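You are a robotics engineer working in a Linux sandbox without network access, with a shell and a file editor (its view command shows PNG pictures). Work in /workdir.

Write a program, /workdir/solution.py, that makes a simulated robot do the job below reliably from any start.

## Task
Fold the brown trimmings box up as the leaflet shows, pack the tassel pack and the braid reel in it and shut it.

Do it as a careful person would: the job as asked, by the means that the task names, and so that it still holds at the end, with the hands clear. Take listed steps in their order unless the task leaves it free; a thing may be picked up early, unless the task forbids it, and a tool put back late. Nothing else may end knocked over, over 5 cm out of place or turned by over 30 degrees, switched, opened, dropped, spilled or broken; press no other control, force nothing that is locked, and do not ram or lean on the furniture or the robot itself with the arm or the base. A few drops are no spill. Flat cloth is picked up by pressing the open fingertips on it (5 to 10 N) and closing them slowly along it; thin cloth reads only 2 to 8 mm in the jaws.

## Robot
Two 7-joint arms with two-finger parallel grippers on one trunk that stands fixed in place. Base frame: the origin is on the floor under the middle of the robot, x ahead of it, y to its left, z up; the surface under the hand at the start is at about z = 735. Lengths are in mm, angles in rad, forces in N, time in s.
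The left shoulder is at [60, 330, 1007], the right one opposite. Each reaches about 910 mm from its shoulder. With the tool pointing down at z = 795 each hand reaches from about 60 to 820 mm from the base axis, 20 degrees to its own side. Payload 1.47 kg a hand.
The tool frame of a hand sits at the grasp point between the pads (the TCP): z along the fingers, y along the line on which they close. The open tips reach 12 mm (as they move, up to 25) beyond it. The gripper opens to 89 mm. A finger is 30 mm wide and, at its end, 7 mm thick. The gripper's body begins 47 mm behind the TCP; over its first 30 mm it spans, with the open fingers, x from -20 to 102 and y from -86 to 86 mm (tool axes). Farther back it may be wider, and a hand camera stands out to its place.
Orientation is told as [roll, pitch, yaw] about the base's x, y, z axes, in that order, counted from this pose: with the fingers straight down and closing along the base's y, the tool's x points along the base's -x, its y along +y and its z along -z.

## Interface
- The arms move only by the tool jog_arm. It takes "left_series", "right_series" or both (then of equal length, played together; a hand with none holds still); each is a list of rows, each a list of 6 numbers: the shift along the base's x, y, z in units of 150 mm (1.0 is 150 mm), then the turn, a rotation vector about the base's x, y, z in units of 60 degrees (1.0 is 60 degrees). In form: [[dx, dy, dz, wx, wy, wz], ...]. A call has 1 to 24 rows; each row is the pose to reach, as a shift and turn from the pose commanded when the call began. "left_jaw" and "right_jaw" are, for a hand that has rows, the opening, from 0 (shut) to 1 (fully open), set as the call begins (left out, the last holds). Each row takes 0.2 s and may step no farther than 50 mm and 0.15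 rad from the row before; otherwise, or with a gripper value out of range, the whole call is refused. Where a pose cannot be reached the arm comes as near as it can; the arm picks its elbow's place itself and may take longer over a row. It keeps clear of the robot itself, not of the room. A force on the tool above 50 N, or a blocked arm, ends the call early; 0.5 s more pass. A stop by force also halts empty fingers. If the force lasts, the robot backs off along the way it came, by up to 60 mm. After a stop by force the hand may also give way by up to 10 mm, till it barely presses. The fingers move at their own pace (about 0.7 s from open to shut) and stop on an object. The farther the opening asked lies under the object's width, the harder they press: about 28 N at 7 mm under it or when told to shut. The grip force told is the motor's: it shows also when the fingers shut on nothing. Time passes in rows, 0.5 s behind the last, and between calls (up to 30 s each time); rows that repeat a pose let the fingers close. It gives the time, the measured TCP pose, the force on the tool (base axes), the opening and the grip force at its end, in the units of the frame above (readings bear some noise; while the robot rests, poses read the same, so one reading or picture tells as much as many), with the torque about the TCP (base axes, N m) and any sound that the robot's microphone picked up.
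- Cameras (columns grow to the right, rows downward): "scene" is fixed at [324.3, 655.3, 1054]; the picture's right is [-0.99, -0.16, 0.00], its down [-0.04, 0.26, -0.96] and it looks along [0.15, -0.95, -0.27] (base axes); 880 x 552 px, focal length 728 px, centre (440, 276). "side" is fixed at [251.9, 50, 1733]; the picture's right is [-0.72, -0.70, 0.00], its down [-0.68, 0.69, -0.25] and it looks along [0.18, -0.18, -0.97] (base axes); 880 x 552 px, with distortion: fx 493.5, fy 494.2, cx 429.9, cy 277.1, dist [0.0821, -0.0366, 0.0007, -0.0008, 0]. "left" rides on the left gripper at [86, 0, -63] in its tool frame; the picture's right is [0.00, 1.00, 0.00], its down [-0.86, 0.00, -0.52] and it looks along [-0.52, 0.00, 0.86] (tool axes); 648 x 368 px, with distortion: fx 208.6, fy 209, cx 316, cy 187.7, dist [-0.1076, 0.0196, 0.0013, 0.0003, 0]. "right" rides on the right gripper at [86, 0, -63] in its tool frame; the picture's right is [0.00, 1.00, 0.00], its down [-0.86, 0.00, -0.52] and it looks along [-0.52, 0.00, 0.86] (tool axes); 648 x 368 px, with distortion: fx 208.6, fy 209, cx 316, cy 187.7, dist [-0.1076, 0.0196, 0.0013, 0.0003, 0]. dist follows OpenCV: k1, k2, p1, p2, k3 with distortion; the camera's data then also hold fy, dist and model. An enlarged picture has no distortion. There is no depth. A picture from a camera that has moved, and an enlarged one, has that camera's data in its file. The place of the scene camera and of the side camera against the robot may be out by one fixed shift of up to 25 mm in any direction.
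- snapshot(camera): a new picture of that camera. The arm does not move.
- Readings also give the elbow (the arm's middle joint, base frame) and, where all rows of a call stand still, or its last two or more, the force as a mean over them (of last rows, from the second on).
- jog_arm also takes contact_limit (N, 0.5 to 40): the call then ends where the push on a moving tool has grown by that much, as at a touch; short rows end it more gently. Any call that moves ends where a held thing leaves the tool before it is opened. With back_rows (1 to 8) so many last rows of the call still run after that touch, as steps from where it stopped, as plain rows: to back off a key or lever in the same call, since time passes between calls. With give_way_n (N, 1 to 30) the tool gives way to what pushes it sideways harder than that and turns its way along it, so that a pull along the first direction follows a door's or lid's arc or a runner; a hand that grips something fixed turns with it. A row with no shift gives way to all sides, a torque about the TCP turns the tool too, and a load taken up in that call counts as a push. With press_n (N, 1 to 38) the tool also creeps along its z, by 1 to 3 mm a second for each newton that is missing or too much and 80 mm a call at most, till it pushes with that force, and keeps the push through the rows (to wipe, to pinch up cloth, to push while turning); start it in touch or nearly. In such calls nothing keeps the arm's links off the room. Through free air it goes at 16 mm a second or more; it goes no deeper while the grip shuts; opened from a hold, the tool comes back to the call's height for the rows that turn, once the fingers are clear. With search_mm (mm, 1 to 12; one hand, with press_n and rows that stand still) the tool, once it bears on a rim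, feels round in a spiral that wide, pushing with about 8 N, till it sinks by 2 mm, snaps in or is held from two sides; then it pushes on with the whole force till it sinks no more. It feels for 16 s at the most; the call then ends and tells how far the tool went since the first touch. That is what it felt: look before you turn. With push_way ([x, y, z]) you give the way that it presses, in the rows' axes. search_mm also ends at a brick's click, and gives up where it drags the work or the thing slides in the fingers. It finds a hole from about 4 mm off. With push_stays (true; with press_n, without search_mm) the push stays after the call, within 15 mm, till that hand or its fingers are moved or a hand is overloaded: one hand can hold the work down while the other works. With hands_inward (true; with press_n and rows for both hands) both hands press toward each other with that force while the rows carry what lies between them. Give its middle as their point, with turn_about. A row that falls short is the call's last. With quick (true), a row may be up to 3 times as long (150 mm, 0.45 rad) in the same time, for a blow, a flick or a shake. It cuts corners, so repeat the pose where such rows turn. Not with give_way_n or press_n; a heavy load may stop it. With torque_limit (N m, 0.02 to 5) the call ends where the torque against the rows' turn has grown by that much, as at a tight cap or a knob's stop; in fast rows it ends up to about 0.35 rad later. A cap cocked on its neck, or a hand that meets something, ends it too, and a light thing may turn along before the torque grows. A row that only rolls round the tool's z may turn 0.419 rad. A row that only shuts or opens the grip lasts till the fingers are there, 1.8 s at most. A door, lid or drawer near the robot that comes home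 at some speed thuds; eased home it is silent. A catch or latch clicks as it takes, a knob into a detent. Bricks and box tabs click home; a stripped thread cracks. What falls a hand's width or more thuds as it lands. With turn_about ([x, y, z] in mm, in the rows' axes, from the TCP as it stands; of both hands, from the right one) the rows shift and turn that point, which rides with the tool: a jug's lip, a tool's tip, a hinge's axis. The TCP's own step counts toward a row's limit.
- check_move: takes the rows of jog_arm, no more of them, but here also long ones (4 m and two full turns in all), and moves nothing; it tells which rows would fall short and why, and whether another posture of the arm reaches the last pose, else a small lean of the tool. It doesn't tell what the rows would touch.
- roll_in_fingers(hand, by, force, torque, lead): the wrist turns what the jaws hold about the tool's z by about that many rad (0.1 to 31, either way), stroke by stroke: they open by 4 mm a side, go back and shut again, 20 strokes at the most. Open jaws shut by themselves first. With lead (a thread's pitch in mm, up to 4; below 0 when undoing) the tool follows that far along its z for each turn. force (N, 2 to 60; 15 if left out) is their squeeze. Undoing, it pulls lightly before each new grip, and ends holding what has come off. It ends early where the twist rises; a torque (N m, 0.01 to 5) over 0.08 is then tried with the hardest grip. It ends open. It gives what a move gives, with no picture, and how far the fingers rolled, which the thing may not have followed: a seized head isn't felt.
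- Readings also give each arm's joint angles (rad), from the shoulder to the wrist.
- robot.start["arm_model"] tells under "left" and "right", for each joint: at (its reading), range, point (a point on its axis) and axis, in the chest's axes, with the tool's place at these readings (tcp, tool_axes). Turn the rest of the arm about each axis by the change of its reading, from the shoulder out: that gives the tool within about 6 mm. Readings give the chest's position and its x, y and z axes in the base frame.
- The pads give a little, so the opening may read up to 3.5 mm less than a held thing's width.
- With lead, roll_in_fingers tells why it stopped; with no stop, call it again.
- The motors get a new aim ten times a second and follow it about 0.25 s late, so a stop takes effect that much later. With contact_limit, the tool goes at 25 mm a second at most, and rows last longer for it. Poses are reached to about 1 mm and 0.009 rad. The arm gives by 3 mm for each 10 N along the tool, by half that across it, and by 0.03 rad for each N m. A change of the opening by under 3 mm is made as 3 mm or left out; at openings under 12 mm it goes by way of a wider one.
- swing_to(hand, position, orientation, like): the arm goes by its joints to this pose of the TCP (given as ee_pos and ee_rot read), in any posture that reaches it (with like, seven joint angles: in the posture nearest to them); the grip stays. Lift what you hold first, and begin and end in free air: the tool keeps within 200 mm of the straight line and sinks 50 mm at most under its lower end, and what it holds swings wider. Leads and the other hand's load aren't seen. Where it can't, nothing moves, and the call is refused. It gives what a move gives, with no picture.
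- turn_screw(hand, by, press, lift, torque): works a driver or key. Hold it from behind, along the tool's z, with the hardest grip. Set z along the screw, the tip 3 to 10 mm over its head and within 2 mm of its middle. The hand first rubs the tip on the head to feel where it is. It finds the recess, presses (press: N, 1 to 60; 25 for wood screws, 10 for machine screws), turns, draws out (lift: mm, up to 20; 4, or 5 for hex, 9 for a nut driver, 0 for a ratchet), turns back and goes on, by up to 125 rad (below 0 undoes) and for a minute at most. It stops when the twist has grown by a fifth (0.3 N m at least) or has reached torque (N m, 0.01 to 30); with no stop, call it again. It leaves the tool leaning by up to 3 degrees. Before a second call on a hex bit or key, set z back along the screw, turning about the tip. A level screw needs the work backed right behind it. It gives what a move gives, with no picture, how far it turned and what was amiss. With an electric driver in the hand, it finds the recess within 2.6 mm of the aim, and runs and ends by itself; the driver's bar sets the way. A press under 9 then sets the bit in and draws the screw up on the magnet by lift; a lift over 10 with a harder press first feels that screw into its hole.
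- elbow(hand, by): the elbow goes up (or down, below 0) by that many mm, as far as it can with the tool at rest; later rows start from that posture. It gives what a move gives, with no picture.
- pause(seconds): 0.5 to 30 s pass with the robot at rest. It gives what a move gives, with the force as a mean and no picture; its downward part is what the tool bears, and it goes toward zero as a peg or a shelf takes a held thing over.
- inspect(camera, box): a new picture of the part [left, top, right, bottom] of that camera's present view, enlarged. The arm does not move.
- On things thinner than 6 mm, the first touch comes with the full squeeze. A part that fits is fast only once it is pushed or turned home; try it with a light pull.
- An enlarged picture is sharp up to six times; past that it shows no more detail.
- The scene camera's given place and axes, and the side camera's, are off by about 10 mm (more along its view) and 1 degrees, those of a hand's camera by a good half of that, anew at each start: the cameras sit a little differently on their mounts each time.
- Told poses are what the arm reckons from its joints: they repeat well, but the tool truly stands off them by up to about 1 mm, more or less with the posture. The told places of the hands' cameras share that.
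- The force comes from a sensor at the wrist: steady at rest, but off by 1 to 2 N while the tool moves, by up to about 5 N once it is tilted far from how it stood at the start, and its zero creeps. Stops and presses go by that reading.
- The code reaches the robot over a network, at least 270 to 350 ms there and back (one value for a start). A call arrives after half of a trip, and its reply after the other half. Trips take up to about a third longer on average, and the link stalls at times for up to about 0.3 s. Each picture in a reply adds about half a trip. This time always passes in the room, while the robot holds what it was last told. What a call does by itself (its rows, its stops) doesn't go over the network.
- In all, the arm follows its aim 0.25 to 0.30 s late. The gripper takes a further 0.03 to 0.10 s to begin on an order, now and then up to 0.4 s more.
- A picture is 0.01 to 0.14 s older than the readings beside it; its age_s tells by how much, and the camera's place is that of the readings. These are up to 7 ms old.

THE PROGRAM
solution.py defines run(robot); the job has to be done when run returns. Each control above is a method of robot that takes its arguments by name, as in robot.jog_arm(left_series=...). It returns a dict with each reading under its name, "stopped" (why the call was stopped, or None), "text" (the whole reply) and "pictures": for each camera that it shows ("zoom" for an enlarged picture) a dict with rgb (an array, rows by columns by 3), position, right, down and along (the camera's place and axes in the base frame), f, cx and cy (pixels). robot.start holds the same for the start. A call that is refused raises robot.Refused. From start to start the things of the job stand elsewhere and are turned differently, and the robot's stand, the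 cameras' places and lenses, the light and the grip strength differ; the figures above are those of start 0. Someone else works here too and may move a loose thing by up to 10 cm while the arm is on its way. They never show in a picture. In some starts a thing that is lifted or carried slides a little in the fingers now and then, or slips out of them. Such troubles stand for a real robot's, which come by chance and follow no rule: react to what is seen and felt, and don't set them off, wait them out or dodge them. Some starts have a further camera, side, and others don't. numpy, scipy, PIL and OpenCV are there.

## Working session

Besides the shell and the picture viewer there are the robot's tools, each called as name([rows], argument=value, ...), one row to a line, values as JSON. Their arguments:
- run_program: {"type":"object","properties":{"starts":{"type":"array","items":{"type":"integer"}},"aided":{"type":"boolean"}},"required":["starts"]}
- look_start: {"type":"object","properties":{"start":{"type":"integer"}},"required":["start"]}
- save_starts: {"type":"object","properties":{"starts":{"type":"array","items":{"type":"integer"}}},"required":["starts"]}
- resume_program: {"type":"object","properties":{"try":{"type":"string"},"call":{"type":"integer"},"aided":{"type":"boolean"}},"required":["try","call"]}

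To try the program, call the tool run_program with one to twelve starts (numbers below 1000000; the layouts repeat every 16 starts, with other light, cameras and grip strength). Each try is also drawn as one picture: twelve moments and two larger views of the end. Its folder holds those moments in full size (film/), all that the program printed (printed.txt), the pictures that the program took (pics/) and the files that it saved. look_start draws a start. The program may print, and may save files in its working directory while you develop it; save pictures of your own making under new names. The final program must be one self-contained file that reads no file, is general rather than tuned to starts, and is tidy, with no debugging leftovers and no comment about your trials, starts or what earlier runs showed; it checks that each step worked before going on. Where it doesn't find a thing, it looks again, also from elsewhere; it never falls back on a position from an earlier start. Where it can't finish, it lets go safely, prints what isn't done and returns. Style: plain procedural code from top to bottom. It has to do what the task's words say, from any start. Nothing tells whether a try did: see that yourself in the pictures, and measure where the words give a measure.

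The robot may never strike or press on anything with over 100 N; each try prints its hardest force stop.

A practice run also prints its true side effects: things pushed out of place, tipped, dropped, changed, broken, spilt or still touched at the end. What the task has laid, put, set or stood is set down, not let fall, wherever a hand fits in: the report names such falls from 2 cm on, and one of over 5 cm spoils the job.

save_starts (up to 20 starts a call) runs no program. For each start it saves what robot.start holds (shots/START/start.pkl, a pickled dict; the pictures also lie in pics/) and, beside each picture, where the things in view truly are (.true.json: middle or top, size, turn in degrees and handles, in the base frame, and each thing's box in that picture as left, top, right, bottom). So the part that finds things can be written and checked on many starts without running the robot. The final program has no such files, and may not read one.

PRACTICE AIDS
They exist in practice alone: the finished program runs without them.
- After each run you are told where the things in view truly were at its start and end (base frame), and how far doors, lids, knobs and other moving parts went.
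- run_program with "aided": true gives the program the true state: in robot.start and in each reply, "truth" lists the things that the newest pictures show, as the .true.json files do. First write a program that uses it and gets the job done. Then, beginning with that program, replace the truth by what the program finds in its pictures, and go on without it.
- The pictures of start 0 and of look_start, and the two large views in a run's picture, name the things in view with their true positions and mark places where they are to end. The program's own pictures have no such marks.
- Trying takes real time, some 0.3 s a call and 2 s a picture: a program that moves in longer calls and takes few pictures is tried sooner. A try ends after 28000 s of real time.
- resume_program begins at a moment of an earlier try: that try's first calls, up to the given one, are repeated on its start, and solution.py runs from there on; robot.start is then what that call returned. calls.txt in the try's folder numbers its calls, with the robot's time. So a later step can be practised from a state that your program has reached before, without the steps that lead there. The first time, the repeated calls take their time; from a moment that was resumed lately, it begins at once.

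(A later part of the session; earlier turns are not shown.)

run_program(starts=[21,30,17,31], aided=true)

```text
start 21: the program ran to its end; ended at 705 s after 344 calls; force stops 1, the hardest at 50 N; side effects: none; picture: runs/032_start21/film.png
truly, at the start (base frame, mm): brown trimmings box middle [334.0, -139.0, 736.0], turned -165.0 degrees; tassel pack middle [401.0, 252.0, 752.0], turned -19.0 degrees; brown trimmings box inside top [334.0, -140.0, 738.0], turned -165.0 degrees; braid reel middle [360.0, 166.0, 752.0], turned -35.0 degrees; brown trimmings box left lid wing middle [492.0, -310.0, 736.0], turned to 0.0 degrees (shut 90.0, open 0.0); box folding leaflet middle [725.0, -187.0, 868.0], turned -85.0 degrees; brown trimmings box left back ear middle [475.0, -207.0, 736.0], turned to 0.0 degrees (shut 90.0, open 0.0); brown trimmings box lid middle [387.0, -335.0, 736.0], turned to 0.0 degrees (shut 90.0, open 0.0); brown trimmings box lid flap middle [411.0, -426.0, 736.0], turned to 0.0 degrees (shut 90.0, open 0.0); trimmings board middle [382.0, 212.0, 739.0], turned -25.0 degrees; brown trimmings box back wall middle [361.0, -239.0, 736.0], turned to -0.0 degrees (shut 90.0, open 0.0); brown trimmings box left side middle [449.0, -108.0, 736.0], turned to -0.0 degrees (shut 90.0, open 0.0); brown trimmings box right lid wing middle [283.0, -366.0, 736.0], turned to 0.0 degrees (shut 90.0, open 0.0); brown trimmings box right back ear middle [246.0, -269.0, 736.0], turned to 0.0 degrees (shut 90.0, open 0.0); brown trimmings box inner wall middle [291.0, 21.0, 736.0], turned to -0.0 degrees (shut 90.0, open 0.0); brown trimmings box left front ear middle [422.0, -9.0, 736.0], turned to -0.0 degrees (shut 90.0,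 open 0.0)
truly, at the end (base frame, mm): brown trimmings box middle [387.0, -145.0, 736.0], turned -180.0 degrees; tassel pack middle [387.0, -179.0, 746.0], turned 1.0 degrees; brown trimmings box inside top [387.0, -147.0, 738.0], turned -180.0 degrees; braid reel middle [387.0, -118.0, 746.0], turned -35.0 degrees; brown trimmings box lid flap middle [388.0, -373.0, 864.0], turned to 56.3 degrees (shut 90.0, open 0.0); brown trimmings box wall top middle [387.0, -72.0, 792.0], turned to 86.2 degrees (shut 90.0, open 0.0); brown trimmings box front wall middle [387.0, -69.0, 764.0], turned to 89.5 degrees (shut 90.0, open 0.0); brown trimmings box inner wall middle [387.0, -76.0, 765.0], turned to 93.0 degrees (shut 90.0, open 0.0); brown trimmings box lid middle [388.0, -328.0, 790.0], turned to 41.7 degrees (shut 90.0, open 0.0); brown trimmings box right front ear middle [324.0, -72.0, 765.0], turned to 89.6 degrees (shut 90.0, open 0.0); brown trimmings box left front ear middle [449.0, -72.0, 765.0], turned to 89.6 degrees (shut 90.0, open 0.0); brown trimmings box right lid wing middle [302.0, -316.0, 808.0], turned to 93.5 degrees (shut 90.0, open 0.0); brown trimmings box left lid wing middle [475.0, -315.0, 808.0], turned to 91.2 degrees (shut 90.0, open 0.0); brown trimmings box right side middle [295.0, -146.0, 764.0], turned to 89.0 degrees (shut 90.0, open 0.0); brown trimmings box left side middle [479.0, -145.0, 764.0], turned to 89.0 degrees (shut 90.0, open 0.0); brown trimmings box right back ear middle [325.0, -224.0, 764.0], turned to 81.0 degrees (shut 90.0, open 0.0)
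truly, parts that move: brown trimmings box left lid wing turns from 90 (shut) to 0 (open) degrees: 0 at the start, 0 to 153.5 on the way, 91.2 at the end; brown trimmings box left back ear turns from 90 (shut) to 0 (open) degrees: 0 at the start, -35.1 to 136.3 on the way, 79.6 at the end; brown trimmings box lid turns from 90 (shut) to 0 (open) degrees: 0 at the start, -0.3 to 43.3 on the way, 41.7 at the end; brown trimmings box lid flap turns from 90 (shut) to 0 (open) degrees: 0 at the start, 0 to 97.2 on the way, 56.3 at the end; brown trimmings box back wall turns from 90 (shut) to 0 (open) degrees: -0 at the start, -0.1 to 18.7 on the way, 3.3 at the end; brown trimmings box left side turns from 90 (shut) to 0 (open) degrees: -0 at the start, -0 to 148.6 on the way, 89 at the end; brown trimmings box right lid wing turns from 90 (shut) to 0 (open) degrees: 0 at the start, 0 to 156.9 on the way, 93.5 at the end; brown trimmings box right back ear turns from 90 (shut) to 0 (open) degrees: 0 at the start, -33.4 to 138.4 on the way, 81 at the end

start 30: the program ran to its end; ended at 414 s after 199 calls; force stops 0; side effects: none; picture: runs/032_start30/film.png
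truly, at the start (base frame, mm): brown trimmings box middle [532.0, -237.0, 736.0], turned -179.0 degrees; tassel pack middle [514.0, 132.0, 752.0], turned -14.0 degrees; brown trimmings box inside top [532.0, -239.0, 738.0], turned -179.0 degrees; braid reel middle [482.0, 43.0, 752.0], turned -30.0 degrees; brown trimmings box right back ear middle [415.0, -341.0, 736.0], turned to 0.0 degrees (shut 90.0, open 0.0); brown trimmings box right side middle [413.0, -239.0, 736.0], turned to -0.0 degrees (shut 90.0, open 0.0); brown trimmings box back wall middle [534.0, -341.0, 736.0], turned to -0.0 degrees (shut 90.0, open 0.0); trimmings board middle [499.0, 90.0, 739.0], turned -20.0 degrees; brown trimmings box right lid wing middle [427.0, -445.0, 736.0], turned to 0.0 degrees (shut 90.0, open 0.0); brown trimmings box lid middle [535.0, -440.0, 736.0], turned to 0.0 degrees (shut 90.0, open 0.0); brown trimmings box right front ear middle [412.0, -136.0, 736.0], turned to -0.0 degrees (shut 90.0, open 0.0); brown trimmings box front wall middle [531.0, -133.0, 736.0], turned to -0.0 degrees (shut 90.0, open 0.0); brown trimmings box left back ear middle [653.0, -338.0, 736.0], turned to 0.0 degrees (shut 90.0, open 0.0); brown trimmings box left side middle [651.0, -235.0, 736.0], turned to -0.0 degrees (shut 90.0, open 0.0); brown trimmings box wall top middle [530.0, -102.0, 736.0], turned to -0.0 degrees (shut 90.0, open 0.0); brown trimmings box left lid wing middle [643.0, -442.0, 736.0], turned to 0.0 degrees (shut 90.0, open 0.0)
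truly, at the end (base frame, mm): brown trimmings box middle [509.0, -262.0, 737.0], turned -179.0 degrees; tassel pack middle [514.0, 132.0, 752.0], turned -14.0 degrees; brown trimmings box inside top [509.0, -264.0, 738.0], turned -179.0 degrees; braid reel middle [482.0, 43.0, 752.0], turned -30.0 degrees; brown trimmings box inner wall middle [507.0, -141.0, 780.0], turned to 69.2 degrees (shut 90.0, open 0.0); brown trimmings box wall top middle [507.0, -130.0, 754.0], turned to 34.3 degrees (shut 90.0, open 0.0); brown trimmings box right front ear middle [444.0, -183.0, 765.0], turned to 77.0 degrees (shut 90.0, open 0.0); brown trimmings box left back ear middle [574.0, -340.0, 765.0], turned to 77.8 degrees (shut 90.0, open 0.0); brown trimmings box right back ear middle [447.0, -342.0, 765.0], turned to 79.3 degrees (shut 90.0, open 0.0); brown trimmings box left front ear middle [571.0, -182.0, 765.0], turned to 78.3 degrees (shut 90.0, open 0.0); brown trimmings box front wall middle [507.0, -159.0, 744.0], turned to 15.2 degrees (shut 90.0, open 0.0); brown trimmings box back wall middle [511.0, -366.0, 737.0], turned to 0.0 degrees (shut 90.0, open 0.0); brown trimmings box lid middle [512.0, -465.0, 737.0], turned to -0.0 degrees (shut 90.0, open 0.0); brown trimmings box right side middle [417.0, -263.0, 764.0], turned to 88.0 degrees (shut 90.0, open 0.0); brown trimmings box left side middle [601.0, -260.0, 764.0], turned to 88.4 degrees (shut 90.0, open 0.0); brown trimmings box left lid wing middle [620.0, -467.0, 737.0], turned to 0.0 degrees (shut 90.0, open 0.0)
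truly, parts that move: brown trimmings box right back ear turns from 90 (shut) to 0 (open) degrees: 0 at the start, -27.9 to 136.5 on the way, 79.3 at the end; brown trimmings box right side turns from 90 (shut) to 0 (open) degrees: -0 at the start, -0 to 146.7 on the way, 88 at the end; brown trimmings box back wall turns from 90 (shut) to 0 (open) degrees: -0 at the start, -0 to 0.4 on the way, 0 at the end; brown trimmings box right lid wing turns from 90 (shut) to 0 (open) degrees: 0 at the start, 0 to 0.1 on the way, 0 at the end; brown trimmings box lid turns from 90 (shut) to 0 (open) degrees: 0 at the start, -0.4 to 0 on the way, -0 at the end; brown trimmings box right front ear turns from 90 (shut) to 0 (open) degrees: -0 at the start, -27.9 to 135.4 on the way, 77 at the end; brown trimmings box front wall turns from 90 (shut) to 0 (open) degrees: -0 at the start, -0 to 92.4 on the way, 15.2 at the end; brown trimmings box left back ear turns from 90 (shut) to 0 (open) degrees: 0 at the start, -37.1 to 134.4 on the way, 77.8 at the end

start 17: the program ran to its end; ended at 712 s after 342 calls; force stops 0; side effects: none; picture: runs/032_start17/film.png
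truly, at the start (base frame, mm): brown trimmings box middle [443.0, -253.0, 736.0], turned 166.0 degrees; tassel pack middle [501.0, 98.0, 752.0], turned -112.0 degrees; brown trimmings box inside top [443.0, -255.0, 738.0], turned 166.0 degrees; braid reel middle [417.0, 143.0, 752.0], turned -128.0 degrees; trimmings board middle [461.0, 119.0, 739.0], turned -118.0 degrees; brown trimmings box right side middle [327.0, -225.0, 736.0], turned to -0.0 degrees (shut 90.0, open 0.0); brown trimmings box back wall middle [418.0, -355.0, 736.0], turned to -0.0 degrees (shut 90.0, open 0.0); brown trimmings box right back ear middle [303.0, -325.0, 736.0], turned to 0.0 degrees (shut 90.0, open 0.0); brown trimmings box front wall middle [468.0, -152.0, 736.0], turned to -0.0 degrees (shut 90.0, open 0.0); brown trimmings box right front ear middle [352.0, -126.0, 736.0], turned to -0.0 degrees (shut 90.0, open 0.0); brown trimmings box inner wall middle [483.0, -93.0, 736.0], turned to -0.0 degrees (shut 90.0, open 0.0); brown trimmings box wall top middle [475.0, -122.0, 736.0], turned to -0.0 degrees (shut 90.0, open 0.0); brown trimmings box left side middle [559.0, -282.0, 736.0], turned to -0.0 degrees (shut 90.0, open 0.0); brown trimmings box left back ear middle [534.0, -381.0, 736.0], turned to 0.0 degrees (shut 90.0, open 0.0); brown trimmings box lid middle [395.0, -451.0, 736.0], turned to -0.0 degrees (shut 90.0, open 0.0); brown trimmings box right lid wing middle [289.0, -428.0, 736.0], turned to 0.0 degrees (shut 90.0, open 0.0)
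truly, at the end (base frame, mm): brown trimmings box middle [459.0, -133.0, 736.0], turned -180.0 degrees; tassel pack middle [459.0, -166.0, 746.0], turned -179.0 degrees; brown trimmings box inside top [459.0, -135.0, 738.0], turned -180.0 degrees; braid reel middle [459.0, -107.0, 746.0], turned -128.0 degrees; brown trimmings box lid flap middle [459.0, -366.0, 857.0], turned to 57.1 degrees (shut 90.0, open 0.0); brown trimmings box wall top middle [459.0, -60.0, 792.0], turned to 85.2 degrees (shut 90.0, open 0.0); brown trimmings box inner wall middle [459.0, -64.0, 765.0], turned to 94.0 degrees (shut 90.0, open 0.0); brown trimmings box front wall middle [459.0, -57.0, 764.0], turned to 89.5 degrees (shut 90.0, open 0.0); brown trimmings box left front ear middle [521.0, -60.0, 765.0], turned to 89.6 degrees (shut 90.0, open 0.0); brown trimmings box right front ear middle [396.0, -60.0, 765.0], turned to 89.6 degrees (shut 90.0, open 0.0); brown trimmings box lid middle [459.0, -318.0, 786.0], turned to 42.0 degrees (shut 90.0, open 0.0); brown trimmings box right lid wing middle [373.0, -306.0, 803.0], turned to 94.1 degrees (shut 90.0, open 0.0); brown trimmings box left lid wing middle [545.0, -306.0, 803.0], turned to 91.6 degrees (shut 90.0, open 0.0); brown trimmings box left side middle [551.0, -133.0, 764.0], turned to 89.0 degrees (shut 90.0, open 0.0); brown trimmings box right side middle [367.0, -133.0, 764.0], turned to 89.0 degrees (shut 90.0, open 0.0); brown trimmings box right back ear middle [396.0, -212.0, 765.0], turned to 79.7 degrees (shut 90.0, open 0.0)
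truly, parts that move: brown trimmings box right side turns from 90 (shut) to 0 (open) degrees: -0 at the start, -0 to 147.8 on the way, 89 at the end; brown trimmings box back wall turns from 90 (shut) to 0 (open) degrees: -0 at the start, -0.1 to 15.3 on the way, 0.7 at the end; brown trimmings box right back ear turns from 90 (shut) to 0 (open) degrees: 0 at the start, -31.7 to 136.4 on the way, 79.7 at the end; brown trimmings box front wall turns from 90 (shut) to 0 (open) degrees: -0 at the start, -0 to 92.2 on the way, 89.5 at the end; brown trimmings box right front ear turns from 90 (shut) to 0 (open) degrees: -0 at the start, -31.7 to 134.1 on the way, 89.6 at the end; brown trimmings box inner wall turns from 90 (shut) to 0 (open) degrees: -0 at the start, -0.6 to 120.4 on the way, 94 at the end; brown trimmings box wall top turns from 90 (shut) to 0 (open) degrees: -0 at the start, -0 to 85.5 on the way, 85.2 at the end; brown trimmings box left side turns from 90 (shut) to 0 (open) degrees: -0 at the start, -0 to 147.3 on the way, 89 at the end

start 31: the program ran to its end; ended at 380 s after 196 calls; force stops 2, the hardest at 52 N; side effects: none; picture: runs/032_start31/film.png
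truly, at the start (base frame, mm): brown trimmings box middle [337.0, -110.0, 736.0], turned -172.0 degrees; tassel pack middle [381.0, 287.0, 752.0], turned 94.0 degrees; brown trimmings box inside top [337.0, -112.0, 738.0], turned -172.0 degrees; braid reel middle [476.0, 284.0, 752.0], turned 78.0 degrees; trimmings board middle [426.0, 286.0, 739.0], turned 88.0 degrees; brown trimmings box left side middle [455.0, -93.0, 736.0], turned to -0.0 degrees (shut 90.0, open 0.0); brown trimmings box back wall middle [352.0, -213.0, 736.0], turned to -0.0 degrees (shut 90.0, open 0.0); brown trimmings box front wall middle [322.0, -7.0, 736.0], turned to -0.0 degrees (shut 90.0, open 0.0); brown trimmings box left back ear middle [470.0, -194.0, 736.0], turned to 0.0 degrees (shut 90.0, open 0.0); brown trimmings box left front ear middle [440.0, 9.0, 736.0], turned to -0.0 degrees (shut 90.0, open 0.0); brown trimmings box wall top middle [317.0, 24.0, 736.0], turned to -0.0 degrees (shut 90.0, open 0.0); brown trimmings box right side middle [219.0, -127.0, 736.0], turned to -0.0 degrees (shut 90.0, open 0.0); brown trimmings box inner wall middle [313.0, 54.0, 736.0], turned to -0.0 degrees (shut 90.0, open 0.0); brown trimmings box right back ear middle [234.0, -229.0, 736.0], turned to 0.0 degrees (shut 90.0, open 0.0); brown trimmings box right front ear middle [204.0, -26.0, 736.0], turned to -0.0 degrees (shut 90.0, open 0.0); brown trimmings box lid middle [367.0, -311.0, 736.0], turned to 0.0 degrees (shut 90.0, open 0.0)
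truly, at the end (base frame, mm): brown trimmings box middle [391.0, -87.0, 736.0], turned -179.0 degrees; tassel pack middle [381.0, 287.0, 752.0], turned 94.0 degrees; brown trimmings box inside top [391.0, -89.0, 738.0], turned -179.0 degrees; braid reel middle [476.0, 284.0, 752.0], turned 78.0 degrees; brown trimmings box inner wall middle [389.0, 6.0, 805.0], turned to 58.9 degrees (shut 90.0, open 0.0); brown trimmings box wall top middle [388.0, 25.0, 783.0], turned to 25.6 degrees (shut 90.0, open 0.0); brown trimmings box front wall middle [389.0, 7.0, 758.0], turned to 51.0 degrees (shut 90.0, open 0.0); brown trimmings box right front ear middle [325.0, -12.0, 766.0], turned to 84.0 degrees (shut 90.0, open 0.0); brown trimmings box left front ear middle [453.0, -9.0, 766.0], turned to 84.0 degrees (shut 90.0, open 0.0); brown trimmings box right back ear middle [328.0, -168.0, 766.0], turned to 78.3 degrees (shut 90.0, open 0.0); brown trimmings box left back ear middle [457.0, -165.0, 766.0], turned to 78.6 degrees (shut 90.0, open 0.0); brown trimmings box back wall middle [393.0, -191.0, 737.0], turned to 0.0 degrees (shut 90.0, open 0.0); brown trimmings box lid middle [395.0, -290.0, 737.0], turned to -0.0 degrees (shut 90.0, open 0.0); brown trimmings box right side middle [297.0, -89.0, 764.0], turned to 85.9 degrees (shut 90.0, open 0.0); brown trimmings box left side middle [484.0, -85.0, 764.0], turned to 85.9 degrees (shut 90.0, open 0.0); brown trimmings box right lid wing middle [288.0, -296.0, 737.0], turned to 0.1 degrees (shut 90.0, open 0.0)
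truly, parts that move: brown trimmings box left side turns from 90 (shut) to 0 (open) degrees: -0 at the start, -0 to 149.5 on the way, 85.9 at the end; brown trimmings box back wall turns from 90 (shut) to 0 (open) degrees: -0 at the start, -0.1 to 0.4 on the way, 0 at the end; brown trimmings box front wall turns from 90 (shut) to 0 (open) degrees: -0 at the start, -0 to 93.3 on the way, 51 at the end; brown trimmings box left back ear turns from 90 (shut) to 0 (open) degrees: 0 at the start, -38.8 to 135.3 on the way, 78.6 at the end; brown trimmings box left front ear turns from 90 (shut) to 0 (open) degrees: -0 at the start, -38.9 to 134.9 on the way, 84 at the end; brown trimmings box wall top turns from 90 (shut) to 0 (open) degrees: -0 at the start, -1.6 to 51.6 on the way, 25.6 at the end; brown trimmings box right side turns from 90 (shut) to 0 (open) degrees: -0 at the start, -0 to 147.2 on the way, 85.9 at the end; brown trimmings box inner wall turns from 90 (shut) to 0 (open) degrees: -0 at the start, -1.4 to 108.3 on the way, 58.9 at the end
```

```bash
cd /workdir && for n in 21 30 31; do echo == $n; sed -n '/fold_front/,$p' runs/032_start$n/log.txt | sed '/fold_wing/,$d' | grep -v "stand_by\|swing_to\|hold_down" | sed 's/work.fold_front://; s/fold_front.//; s/the force on the tool passed.*//' | cut -c1-150; done
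```

```text
== 21
[145] 277s  L[0.3,213.6,120.4] F[0,0,0] R[-0.1,-35.7,99.8] F[0,0,0] 
[148] 282s  L[0.5,213.2,40.3] F[0,0,0] R[-0.6,-35.7,3.1] F[1,-2,30] 
[149] 283s lift_edge: L[-0.2,211.4,5.5] F[0,0,0] R[-0.6,-35.7,3.1] F[1,-2,30] 
[150] 285s lift_edge/press: L[0.1,211.7,0.3] F[-1,2,4] R[-0.6,-35.7,3.2] F[1,-2,30] 
[151] 286s lift_edge: L[0.8,206.5,0.4] F[-1,9,8] R[-0.6,-35.7,3.2] F[1,-2,30] 
[152] 288s lift_edge: L[0.7,206.5,0.6] F[1,8,2] R[-0.6,-35.7,3.2] F[1,-2,31] 
[153] 289s lift_edge: L[0.7,206.4,0.5] F[-1,12,5] R[-0.6,-35.7,3.2] F[1,-2,30] 
[154] 290s lift_edge: L[0.7,206.4,0.6] F[0,10,2] R[-0.6,-35.7,3.2] F[1,-2,30] 
[155] 295s lift_edge: L[0.8,170.4,80.9] F[0,5,2] R[-0.7,-35.1,3.2] F[1,-2,31] 
[156] 297s  L[0.3,214.1,10.2] F[0,0,0] R[-0.7,-35.1,3.2] F[1,-2,31] 
[157] 300s  L[-0.4,93.8,97.1] F[0,2,0] R[-0.7,-35.2,3.1] F[1,-2,31] 
[158] 302s  L[2.6,33.1,66.7] F[-2,9,11] R[-0.7,-35.1,3.1] F[1,-2,30] 
[159] 306s  L[5.6,19.7,53.2] F[-3,7,37] R[-0.7,-35.3,3.0] F[2,-3,29] 
[160] 308s  L[-1.4,46.5,19.6] F[1,-10,0] R[-0.8,-34.6,3.1] F[1,-1,31] 
[161] 310s insist: L[-1.1,53.9,17.4] F[-3,-7,1] R[-0.7,-35.0,3.1] F[1,-1,30] 
[162] 310s insist: L[0.1,54.0,16.9] F[-2,-5,1] R[-0.6,-34.6,3.1] F[1,-1,30] 
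[163] 312s insist: L[0.6,54.0,16.3] F[-2,-4,0] R[-0.6,-34.6,3.1] F[1,-1,31] 
[164] 314s  L[1.1,54.3,16.3] F[-3,-4,1] R[-0.6,-34.5,3.1] F[0,-1,31] 
[165] 317s bear_down: L[4.1,54.7,8.2] F[2,-14,31] R[-0.6,-34.4,3.2] F[2,0,30] heard: click, click
[166] 318s rise: L[-1.7,55.4,20.5] F[-1,-5,-2] R[-0.9,-34.1,2.9] F[1,1,30] 
[167] 321s  L[2.0,78.0,62.4] F[0,0,0] R[-0.9,-34.1,2.9] F[1,0,31] 
[168] 324s bear_down: L[0.8,77.4,57.4] F[-1,1,34] R[-0.9,-34.1,2.9] F[2,1,30] 
[169] 326s rise: L[-1.0,80.9,96.1] F[0,0,-1] R[-1.7,-34.6,100.5] F[1,0,0] 
   LOOK [ 387.8 -149.8    0.7]  far front ear=89.6 front wall=89.5 inner wall=92.9 near front ear=89.6 wall top=86.4
== 30
[137] 286s  L[0.1,213.2,120.2] F[0,0,0] R[0.5,-35.1,100.5] F[0,0,-1] 
[140] 292s  L[0.1,213.6,40.0] F[0,0,-1] R[-1.3,-35.3,3.3] F[-3,-1,32] 
[141] 293s lift_edge: L[-0.1,211.8,5.3] F[0,0,-1] R[-1.4,-35.3,3.3] F[-1,-1,30] 
[142] 295s lift_edge/press: L[0.1,211.6,0.4] F[0,-1,1] R[-1.4,-35.2,3.2] F[-1,-2,30] 
[143] 297s lift_edge: L[0.6,206.9,0.3] F[-1,6,4] R[-1.4,-35.2,3.2] F[-1,-2,30] 
[144] 298s lift_edge: L[0.5,206.9,0.4] F[-1,10,3] R[-1.4,-35.2,3.2] F[-1,-2,30] 
[145] 304s lift_edge: L[0.7,170.4,80.7] F[0,5,3] R[-1.4,-35.2,3.2] F[-1,-2,30] 
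[146] 305s  L[-0.1,213.3,9.5] F[0,0,-1] R[-1.4,-35.2,3.2] F[-1,-2,30] 
[147] 309s  L[-0.2,92.5,96.9] F[0,2,0] R[-1.4,-35.3,3.2] F[-1,-2,31] 
[148] 311s  L[2.5,31.6,67.5] F[-1,6,8] R[-1.4,-35.3,3.2] F[-1,-2,30] 
[149] 314s  L[5.0,19.2,52.5] F[1,0,25] R[-1.3,-35.3,3.2] F[0,-2,29] 
[150] 317s  L[-3.7,41.1,24.1] F[2,-15,1] R[-1.8,-31.7,3.3] F[-1,3,32] 
[151] 318s insist: L[-3.0,47.3,20.6] F[-2,-19,4] R[-1.2,-33.9,3.3] F[0,4,31] 
[152] 319s insist: L[-0.4,55.6,14.9] F[-4,-15,5] R[-1.2,-33.8,3.3] F[0,4,30] 
[153] 320s insist: L[1.1,55.6,13.6] F[-4,-11,3] R[-1.1,-33.7,3.3] F[0,4,31] 
[154] 323s  L[6.0,56.1,15.4] F[5,-14,2] R[-1.3,-33.3,3.2] F[-1,5,32] 
[155] 327s bear_down: L[4.1,55.0,13.8] F[0,-1,1] R[-1.5,-32.9,3.2] F[-1,5,30] stopped in row 11 (left hand): the arm was blocked; the commanded pose i
SAY front wall: a move was stopped: stopped in row 11 (left hand): the arm was blocked; the commanded pose is now the measured one
   NOW  far front ear=89.7 far side=88.1 front wall=90.0 inner wall=114.0 near front ear=89.7 wall top=62.9
[157] 330s let_go/rise: L[4.8,56.6,128.7] F[1,0,0] R[-1.5,-33.0,3.2] F[-1,5,31] 
[158] 333s let_go/rise: R[-3.5,-32.7,127.5] F[-1,0,0] 
[159] 335s let_go/rise: L[5.8,55.0,130.4] F[0,0,0] 
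   LOOK [ 511.8 -264.2    0.7]  far front ear=85.7 front wall=50.6 inner wall=69.8 near front ear=85.1 wall top=33.8
[164] 341s  L[-0.3,213.6,120.3] F[0,0,0] R[-0.6,-35.5,99.8] F[0,0,-1] 
[167] 346s  L[-0.3,159.9,59.8] F[0,0,0] R[-0.6,-35.5,3.3] F[1,-1,30] 
[168] 350s  L[-0.5,30.8,53.2] F[-1,0,2] R[-0.6,-35.5,3.3] F[1,0,30] 
[169] 353s  L[-0.1,28.2,26.3] F[0,0,0] R[-0.6,-35.5,3.3] F[0,-1,30] 
[170] 356s  L[0.0,55.3,17.4] F[0,0,0] R[-0.6,-35.5,3.3] F[1,-1,30] 
[171] 357s insist: L[-0.3,52.5,17.3] F[0,0,0] R[-0.5,-35.6,3.3] F[0,0,30] 
[172] 360s  L[-0.0,52.2,17.5] F[0,-1,1] R[-0.6,-35.6,3.3] F[0,-1,30] 
[173] 363s bear_down: L[-1.7,54.3,12.9] F[2,-7,33] R[-0.7,-35.4,3.3] F[1,-1,29] 
[174] 364s rise: L[0.6,56.2,22.6] F[0,0,0] R[-0.7,-35.4,3.2] F[1,0,29] 
[175] 366s  L[-0.2,72.7,62.1] F[0,0,0] R[-0.7,-35.4,3.2] F[0,-1,30] 
[176] 370s bear_down: L[-9.8,87.6,4.7] F[3,-1,5] R[-0.7,-35.4,3.2] F[0,-1,30] 
[177] 372s rise: L[-11.1,88.9,90.8] F[0,0,0] R[-2.3,-34.5,97.6] F[-1,0,-1] 
   LOOK [ 510.6 -263.2    0.8]  far front ear=78.3 far side=85.6 front wall=16.7 near front ear=78.1 wall top=32.7
[182] 378s  L[0.3,213.6,120.9] F[0,0,0] R[-0.9,-34.8,99.6] F[-1,0,-1] 
[185] 383s  L[-0.3,159.6,59.3] F[0,0,-1] R[-1.1,-34.7,3.3] F[1,0,29] 
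[186] 387s  L[-3.2,31.3,49.0] F[-1,0,-2] R[-1.1,-34.7,3.2] F[0,-1,30] 
[187] 390s  L[0.2,27.7,26.5] F[0,0,0] R[-1.1,-34.7,3.3] F[1,-1,30] 
[188] 393s  L[0.1,54.6,17.7] F[0,0,0] R[-1.2,-34.7,3.3] F[0,-1,30] 
[189] 394s insist: L[-0.9,52.7,16.3] F[0,0,0] R[-1.1,-34.7,3.3] F[1,-1,30] 
[190] 397s  L[0.2,53.2,17.1] F[0,0,-1] R[-1.1,-34.7,3.3] F[1,-1,30] 
[191] 400s bear_down: L[0.4,57.2,5.6] F[9,-14,29] R[-1.3,-34.6,3.3] F[1,0,30] 
[192] 402s rise: L[2.1,57.5,22.0] F[0,0,0] R[-1.3,-34.5,3.2] F[0,0,30] 
[193] 404s  L[-0.1,72.5,61.8] F[0,1,0] R[-1.3,-34.5,3.2] F[0,-1,30] 
[194] 407s bear_down: L[-10.5,87.8,3.7] F[3,-1,5] R[-1.3,-34.5,3.2] F[0,0,30] 
[195] 410s rise: L[-10.5,90.1,91.9] F[0,0,0] R[-2.8,-33.6,97.5] F[0,0,0] 
   LOOK [ 509.  -261.6    0.9]  far side=88.4 front wall=15.2 near front ear=77.0 wall top=34.3
real seconds 860
== 31
[133] 265s  L[0.0,213.4,119.4] F[0,0,0] R[0.1,-35.7,100.2] F[0,0,1] 
[136] 270s  L[-0.9,213.2,40.2] F[0,0,0] R[-0.2,-35.7,3.5] F[1,-2,30] 
[137] 271s lift_edge: L[-0.9,211.3,5.1] F[0,0,0] R[-0.2,-35.7,3.5] F[1,-1,30] 
[138] 273s lift_edge/press: L[-0.4,212.0,1.0] F[0,0,2] R[-0.2,-35.7,3.5] F[1,-2,30] 
[139] 274s lift_edge: L[0.0,205.6,1.2] F[0,7,7] R[-0.2,-35.7,3.5] F[1,-2,30] 
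[140] 276s lift_edge: L[-0.1,205.5,1.3] F[0,10,2] R[-0.2,-35.7,3.5] F[1,-2,30] 
[141] 282s lift_edge: L[0.3,168.3,82.4] F[0,0,0] R[-0.3,-34.2,3.5] F[0,-2,30] 
[142] 284s  L[0.7,213.6,10.0] F[0,0,0] R[-0.3,-34.2,3.5] F[1,-2,31] 
[143] 287s  L[0.5,92.1,96.8] F[0,0,0] R[-0.3,-34.2,3.5] F[1,-1,30] 
[144] 289s  L[1.0,30.4,59.6] F[0,0,0] R[-0.3,-34.2,3.5] F[1,-1,29] 
[145] 292s  L[1.2,27.3,26.0] F[0,0,0] R[-0.3,-34.2,3.5] F[0,-2,30] 
[146] 295s  L[0.5,54.2,16.7] F[0,-1,0] R[-0.3,-34.1,3.5] F[1,-2,30] 
[147] 296s insist: L[0.0,53.0,17.3] F[0,0,0] R[-0.3,-34.2,3.5] F[1,-2,30] 
[148] 299s  L[0.3,52.8,17.8] F[0,0,0] R[-0.3,-34.2,3.5] F[0,-2,31] 
[149] 302s bear_down: L[-4.1,56.8,4.3] F[-6,-6,37] R[-0.3,-34.2,3.5] F[2,-1,29] 
[150] 303s rise: L[-8.5,59.6,22.5] F[0,0,0] R[-0.3,-34.1,3.5] F[1,-1,30] 
[151] 306s  L[0.7,72.9,62.4] F[0,0,1] R[-0.3,-34.1,3.5] F[1,-2,30] 
[152] 309s bear_down: L[-12.0,92.4,5.4] F[3,-1,4] R[-0.3,-34.1,3.5] F[1,-2,30] 
[153] 311s rise: L[-14.6,94.8,92.4] F[0,0,0] R[-1.9,-34.5,99.4] F[0,0,0] 
   LOOK [ 389.6 -108.6    0.3]  front wall=4.7 near front ear=76.5
[158] 315s  L[-0.4,212.9,120.2] F[-1,0,0] R[-0.0,-35.3,99.8] F[0,0,0] 
[161] 320s  L[-0.4,213.9,40.2] F[0,0,0] R[0.1,-36.0,3.6] F[1,-4,30] 
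[162] 321s lift_edge: L[-0.5,211.5,5.9] F[0,0,0] R[0.1,-36.0,3.6] F[1,-4,30] 
[163] 323s lift_edge/press: L[-1.3,211.5,1.1] F[-3,0,6] R[0.0,-35.9,3.6] F[1,-4,30] 
[164] 325s lift_edge: L[-0.4,205.5,0.6] F[-1,7,8] R[0.0,-35.9,3.6] F[1,-4,30] 
[165] 326s lift_edge: L[-0.5,205.4,0.8] F[0,9,3] R[0.1,-35.9,3.6] F[1,-4,30] 
[166] 327s lift_edge: L[-0.5,205.5,0.8] F[0,11,3] R[0.1,-35.9,3.6] F[1,-4,30] 
[167] 332s lift_edge: L[-0.4,167.8,81.2] F[0,1,0] R[0.1,-34.4,3.6] F[1,-4,30] 
[168] 334s  L[0.1,212.6,11.1] F[0,0,1] R[0.1,-34.3,3.6] F[0,-3,30] 
[169] 337s  L[-0.0,93.9,96.5] F[-1,2,1] R[0.0,-34.3,3.6] F[1,-2,30] 
[170] 340s  L[2.8,35.0,67.6] F[-1,12,15] R[0.0,-34.3,3.6] F[1,-2,30] 
[171] 343s  L[7.8,20.2,61.6] F[-1,1,5] R[0.5,-34.5,4.6] F[-3,1,7] stopped in row 11 (left hand): 
SAY front wall: a move was stopped: stopped in row 11 (left hand): 
   NOW  far front ear=96.1 far side=81.7 front wall=91.2 inner wall=52.1 near front ear=96.2 near side=81.7 wall top=42.0
[173] 345s let_go/rise: L[7.4,21.4,129.1] F[0,0,0] R[0.6,-34.6,4.8] F[-2,-1,6] 
[174] 347s let_go/rise: R[8.0,-37.3,142.3] F[0,0,0] 
[175] 349s let_go/rise: L[7.0,21.2,129.9] F[0,0,0] 
   LOOK [ 390.4 -108.8    0.3]  far front ear=80.5 front wall=50.6 inner wall=28.0 near front ear=80.5 wall top=25.3
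[180] 353s  L[-0.2,212.8,119.5] F[0,0,0] R[-0.7,-35.0,99.6] F[0,0,0] 
[183] 358s  L[-0.4,213.0,9.5] F[0,0,0] R[-1.9,-35.0,3.7] F[-1,-3,31] 
[184] 362s  L[-0.2,93.0,96.8] F[0,0,1] R[-1.9,-34.9,3.7] F[-1,-2,31] 
[185] 364s  L[1.8,31.1,64.7] F[0,5,10] R[-1.9,-34.9,3.7] F[-1,-3,31] 
[186] 367s  L[2.2,19.0,40.2] F[-1,-5,18] R[-1.9,-34.9,3.7] F[-1,-3,30] 
[187] 370s  L[0.5,37.4,28.7] F[1,-18,9] R[-2.0,-30.8,3.6] F[-1,5,30] 
[188] 371s insist: L[0.6,40.2,25.3] F[0,-1,2] R[-1.4,-34.5,5.4] F[1,-1,3] stopped in row 1 (right hand): 
SAY front wall: a move was stopped: stopped in row 1 (right hand): 
   NOW  far front ear=89.3 far side=85.9 front wall=88.0 inner wall=99.0 near front ear=89.3 near side=85.9 wall top=40.7
[190] 374s let_go/rise: L[0.9,39.7,130.4] F[0,-1,1] R[-1.5,-34.3,5.1] F[1,0,3] 
[191] 376s let_go/rise: R[3.8,-30.9,142.6] F[0,0,1] 
[192] 377s let_go/rise: L[1.1,39.5,131.9] F[0,0,0] 
   LOOK [390.8 -87.2   1.4]  far front ear=84.0 front wall=51.0 inner wall=58.9 near front ear=84.0 wall top=25.6
real seconds 806
```

```bash
cd /workdir && for n in 17; do echo == $n; sed -n '/fold_back/,$p' runs/032_start$n/log.txt | grep -v "stand_by\|swing_to" | sed 's/work.//; s/the force on the tool passed.*//' | cut -c1-170; done;  sed -n '/fold_back/,$p' runs/032_start21/log.txt | grep "LOOK\|SAY\|NOW\|THING" | cut -c1-200
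```

```text
== 17
[235] 489s fold_back: L[0.0,25.2,110.4] F[0,0,0] R[-0.5,-330.7,159.4] F[0,0,0] 
[236] 491s fold_back/hold_down: L[-0.1,24.9,7.0] F[0,0,0] 
[237] 493s hold_down/bear_down: L[-0.0,25.3,6.0] F[0,1,28] 
[238] 495s fold_back: L[-0.0,25.3,6.0] F[-1,1,30] R[-0.8,-296.3,4.7] F[0,-1,1] 
[239] 496s fold_back/lift_edge: L[-0.0,25.3,6.0] F[-1,1,30] R[-0.7,-296.0,4.7] F[0,-1,0] 
[240] 498s lift_edge/press: L[-0.0,25.3,6.0] F[-1,1,30] R[-0.8,-295.1,0.0] F[0,-2,1] 
[241] 500s fold_back/lift_edge: L[-0.0,25.3,6.0] F[-1,2,30] R[-0.5,-291.0,0.2] F[1,-10,1] 
[242] 501s fold_back/lift_edge: L[-0.0,25.3,6.0] F[-1,2,30] R[-0.4,-291.0,0.2] F[-1,-8,3] 
[243] 507s fold_back/lift_edge: L[0.1,25.2,5.9] F[-1,2,30] R[-0.9,-203.8,159.6] F[0,-1,0] 
[244] 509s fold_back: L[0.1,25.2,5.9] F[-1,2,30] R[0.9,-267.7,93.0] F[1,-1,0] 
[245] 510s fold_back: L[0.1,25.1,5.9] F[-1,2,30] R[0.6,-321.8,22.0] F[0,0,0] 
[246] 514s fold_back: L[0.1,25.1,6.0] F[-1,1,30] R[-0.4,-51.7,181.1] F[0,0,0] 
[247] 517s fold_back: L[0.1,25.1,6.0] F[0,2,29] R[0.0,-286.5,109.1] F[1,0,0] 
[248] 519s fold_back/rise: L[-2.5,27.0,146.3] F[0,0,0] R[0.1,-285.7,149.3] F[0,0,0] 
   LOOK [ 458.8 -134.7    0.2]  lid=23.9
[253] 524s pick_up/travel: L[43.8,231.9,153.3] F[0,0,0] w88.8 
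   THING tassel pack (501.0, 98.0, 25.0, 68.0)
[255] 526s pack/pick_up: L[44.0,231.6,62.6] F[0,0,0] w72.8 
   THING tassel pack (501.0, 98.0, 25.0, 68.0)
[257] 527s pack/pick_up: L[43.6,232.3,45.9] F[0,-1,0] w72.8 
[258] 529s pack/pick_up: L[43.9,231.8,17.6] F[0,0,0] w72.8 
[259] 531s pack/pick_up: L[43.8,231.8,12.0] F[0,0,0] w43.9 
[260] 536s pack: L[0.6,-33.7,23.4] F[0,0,0] w43.9 
[261] 539s pack: L[0.5,-33.8,6.2] F[0,0,0] w44.4 stopped in row 8 (left hand): the force on the tool changed by as much as was asked; the commanded pose now lies on the r
[262] 540s pack: L[0.5,-33.8,7.7] F[0,0,0] w55.2 
[263] 542s pack/rise: L[1.0,-33.5,129.5] F[0,0,-1] w55.2 
   THING tassel pack (460.0, -167.0, 19.0, 1.0)
   LOOK [ 458.8 -134.7    0.2] 
[270] 551s pick_up/travel: L[-41.4,277.7,151.9] F[0,0,0] w88.8 
   THING braid reel (417.0, 143.0, 26.0, 0)
[272] 553s pack/pick_up: L[-41.0,278.1,65.0] F[0,0,0] w84.0 
   THING braid reel (417.0, 143.0, 26.0, 0)
[274] 555s pack/pick_up: L[-40.7,277.8,48.3] F[0,0,0] w84.0 
[275] 557s pack/pick_up: L[-40.8,277.7,19.8] F[0,0,0] w84.0 
[276] 559s pack/pick_up: L[-41.0,277.6,12.2] F[0,0,0] w55.9 
[277] 563s pack: L[-0.2,26.5,25.3] F[0,0,0] w55.9 
[278] 566s pack: L[0.2,26.7,6.4] F[0,-1,0] w55.9 stopped in row 8 (left hand): the force on the tool changed by as much as was asked; the commanded pose now lies on the r
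[279] 567s pack: L[0.1,26.7,8.4] F[0,0,0] w65.5 
[280] 569s pack/rise: L[-0.3,28.0,129.5] F[0,0,0] w65.5 
   THING braid reel (460.0, -108.0, 20.0, 0)
   LOOK [ 458.8 -134.7    0.2] 
[286] 575s shut_lid: L[-80.0,78.6,125.7] F[0,-1,0] R[-20.6,-290.4,161.2] F[0,1,0] 
[287] 577s shut_lid/hold_down: L[-79.7,79.3,66.4] F[0,0,0] 
[288] 579s hold_down/bear_down: L[-80.5,80.0,59.2] F[-1,-1,21] 
[289] 584s shut_lid: L[-80.4,80.0,59.3] F[0,-1,19] R[-21.0,-4.2,109.5] F[0,1,0] 
[290] 585s shut_lid/rise: L[-81.2,81.3,69.2] F[0,0,0] 
[291] 588s shut_lid: L[0.3,83.6,132.7] F[0,0,0] 
[292] 590s shut_lid: L[0.3,84.4,112.7] F[0,0,0] 
[293] 592s shut_lid: R[-0.6,-94.7,10.3] F[0,0,0] 
[294] 596s shut_lid: L[-0.0,78.4,59.8] F[0,0,0] 
[295] 598s shut_lid: L[0.2,40.0,115.2] F[0,0,0] 
[296] 600s shut_lid: L[0.4,39.5,57.3] F[0,0,0] 
[297] 609s shut_lid pause: 
[298] 610s shut_lid: R[-0.5,-111.7,10.5] F[0,0,0] 
[299] 612s shut_lid/rise: L[0.0,39.0,150.3] F[0,0,0] R[-0.7,-111.7,150.5] F[0,0,0] 
   LOOK [ 458.7 -133.9   -0.1]  lid=37.2
[305] 622s shut_lid: L[-79.7,79.9,125.4] F[0,0,0] R[-20.4,-290.1,160.4] F[0,0,0] 
[306] 624s shut_lid/hold_down: L[-79.8,80.3,65.7] F[0,0,0] 
[307] 626s hold_down/bear_down: L[-81.6,80.4,59.3] F[-1,-2,19] 
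[308] 631s shut_lid: L[-81.5,80.6,59.3] F[-2,0,20] R[-21.1,-4.1,109.8] F[0,1,0] 
[309] 632s shut_lid/rise: L[-82.2,81.2,68.5] F[0,0,0] 
[310] 635s shut_lid: L[0.3,83.5,131.8] F[0,0,0] 
[311] 637s shut_lid: L[-0.0,85.5,112.8] F[0,0,0] 
[312] 640s shut_lid: R[-0.2,-94.8,10.9] F[0,1,0] 
[313] 643s shut_lid: L[0.2,79.3,59.3] F[0,0,0] 
[314] 646s shut_lid: L[0.5,40.3,114.5] F[0,0,0] 
[315] 648s shut_lid: L[0.8,40.8,56.3] F[0,0,0] 
[316] 656s shut_lid pause: 
[317] 658s shut_lid: R[-0.6,-111.6,10.4] F[0,0,0] 
[318] 660s shut_lid/rise: L[1.2,41.6,150.3] F[0,0,0] R[-1.0,-111.3,150.9] F[0,0,0] 
   LOOK [ 458.7 -133.9   -0.1]  lid=40.1
[324] 670s shut_lid: L[-80.0,80.1,125.4] F[0,0,0] R[-19.9,-291.1,159.9] F[0,0,0] 
[325] 671s shut_lid/hold_down: L[-80.3,80.5,65.4] F[0,0,0] 
[326] 673s hold_down/bear_down: L[-81.0,80.4,59.1] F[-3,0,22] 
[327] 678s shut_lid: L[-80.9,80.8,59.2] F[-1,-1,20] R[-21.3,-5.1,108.7] F[0,1,0] 
[328] 679s shut_lid/rise: L[-82.8,82.2,68.7] F[0,-1,0] 
[329] 682s shut_lid: L[0.8,83.0,132.8] F[0,0,0] 
[330] 684s shut_lid: L[0.2,84.8,112.8] F[0,0,0] 
[331] 686s shut_lid: R[-0.0,-95.6,10.3] F[0,0,0] 
[332] 690s shut_lid: L[1.1,79.2,59.7] F[0,0,0] 
[333] 692s shut_lid: L[1.0,40.6,114.7] F[0,-1,0] 
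[334] 694s shut_lid: L[1.0,40.4,56.9] F[0,0,0] 
[335] 703s shut_lid pause: 
[336] 704s shut_lid: R[-0.6,-112.9,10.0] F[0,0,0] 
[337] 707s shut_lid/rise: L[1.3,41.3,151.1] F[0,0,0] R[-1.5,-114.5,149.2] F[0,1,0] 
   LOOK [ 458.7 -133.2   -0.1]  lid=42.0
real seconds 1429
   LOOK [ 386.7 -145.9    0.6]  flap=52.2 lid=23.3
   THING tassel pack (401.0, 252.0, 25.0, -19.0)
   THING tassel pack (401.0, 252.0, 25.0, -19.0)
   THING tassel pack (388.0, -180.0, 19.0, 1.0)
   LOOK [ 387.2 -145.9    0.7] 
   THING braid reel (360.0, 166.0, 26.0, 0)
   THING braid reel (360.0, 166.0, 26.0, 0)
   THING braid reel (387.0, -119.0, 20.0, 0)
   LOOK [ 387.2 -146.2    0.7] 
   LOOK [ 386.6 -145.7    0.4]  flap=56.6 lid=36.9
   LOOK [ 386.6 -145.4    0.4]  lid=39.6
   LOOK [ 387.4 -145.4    0.3]  lid=41.7
```

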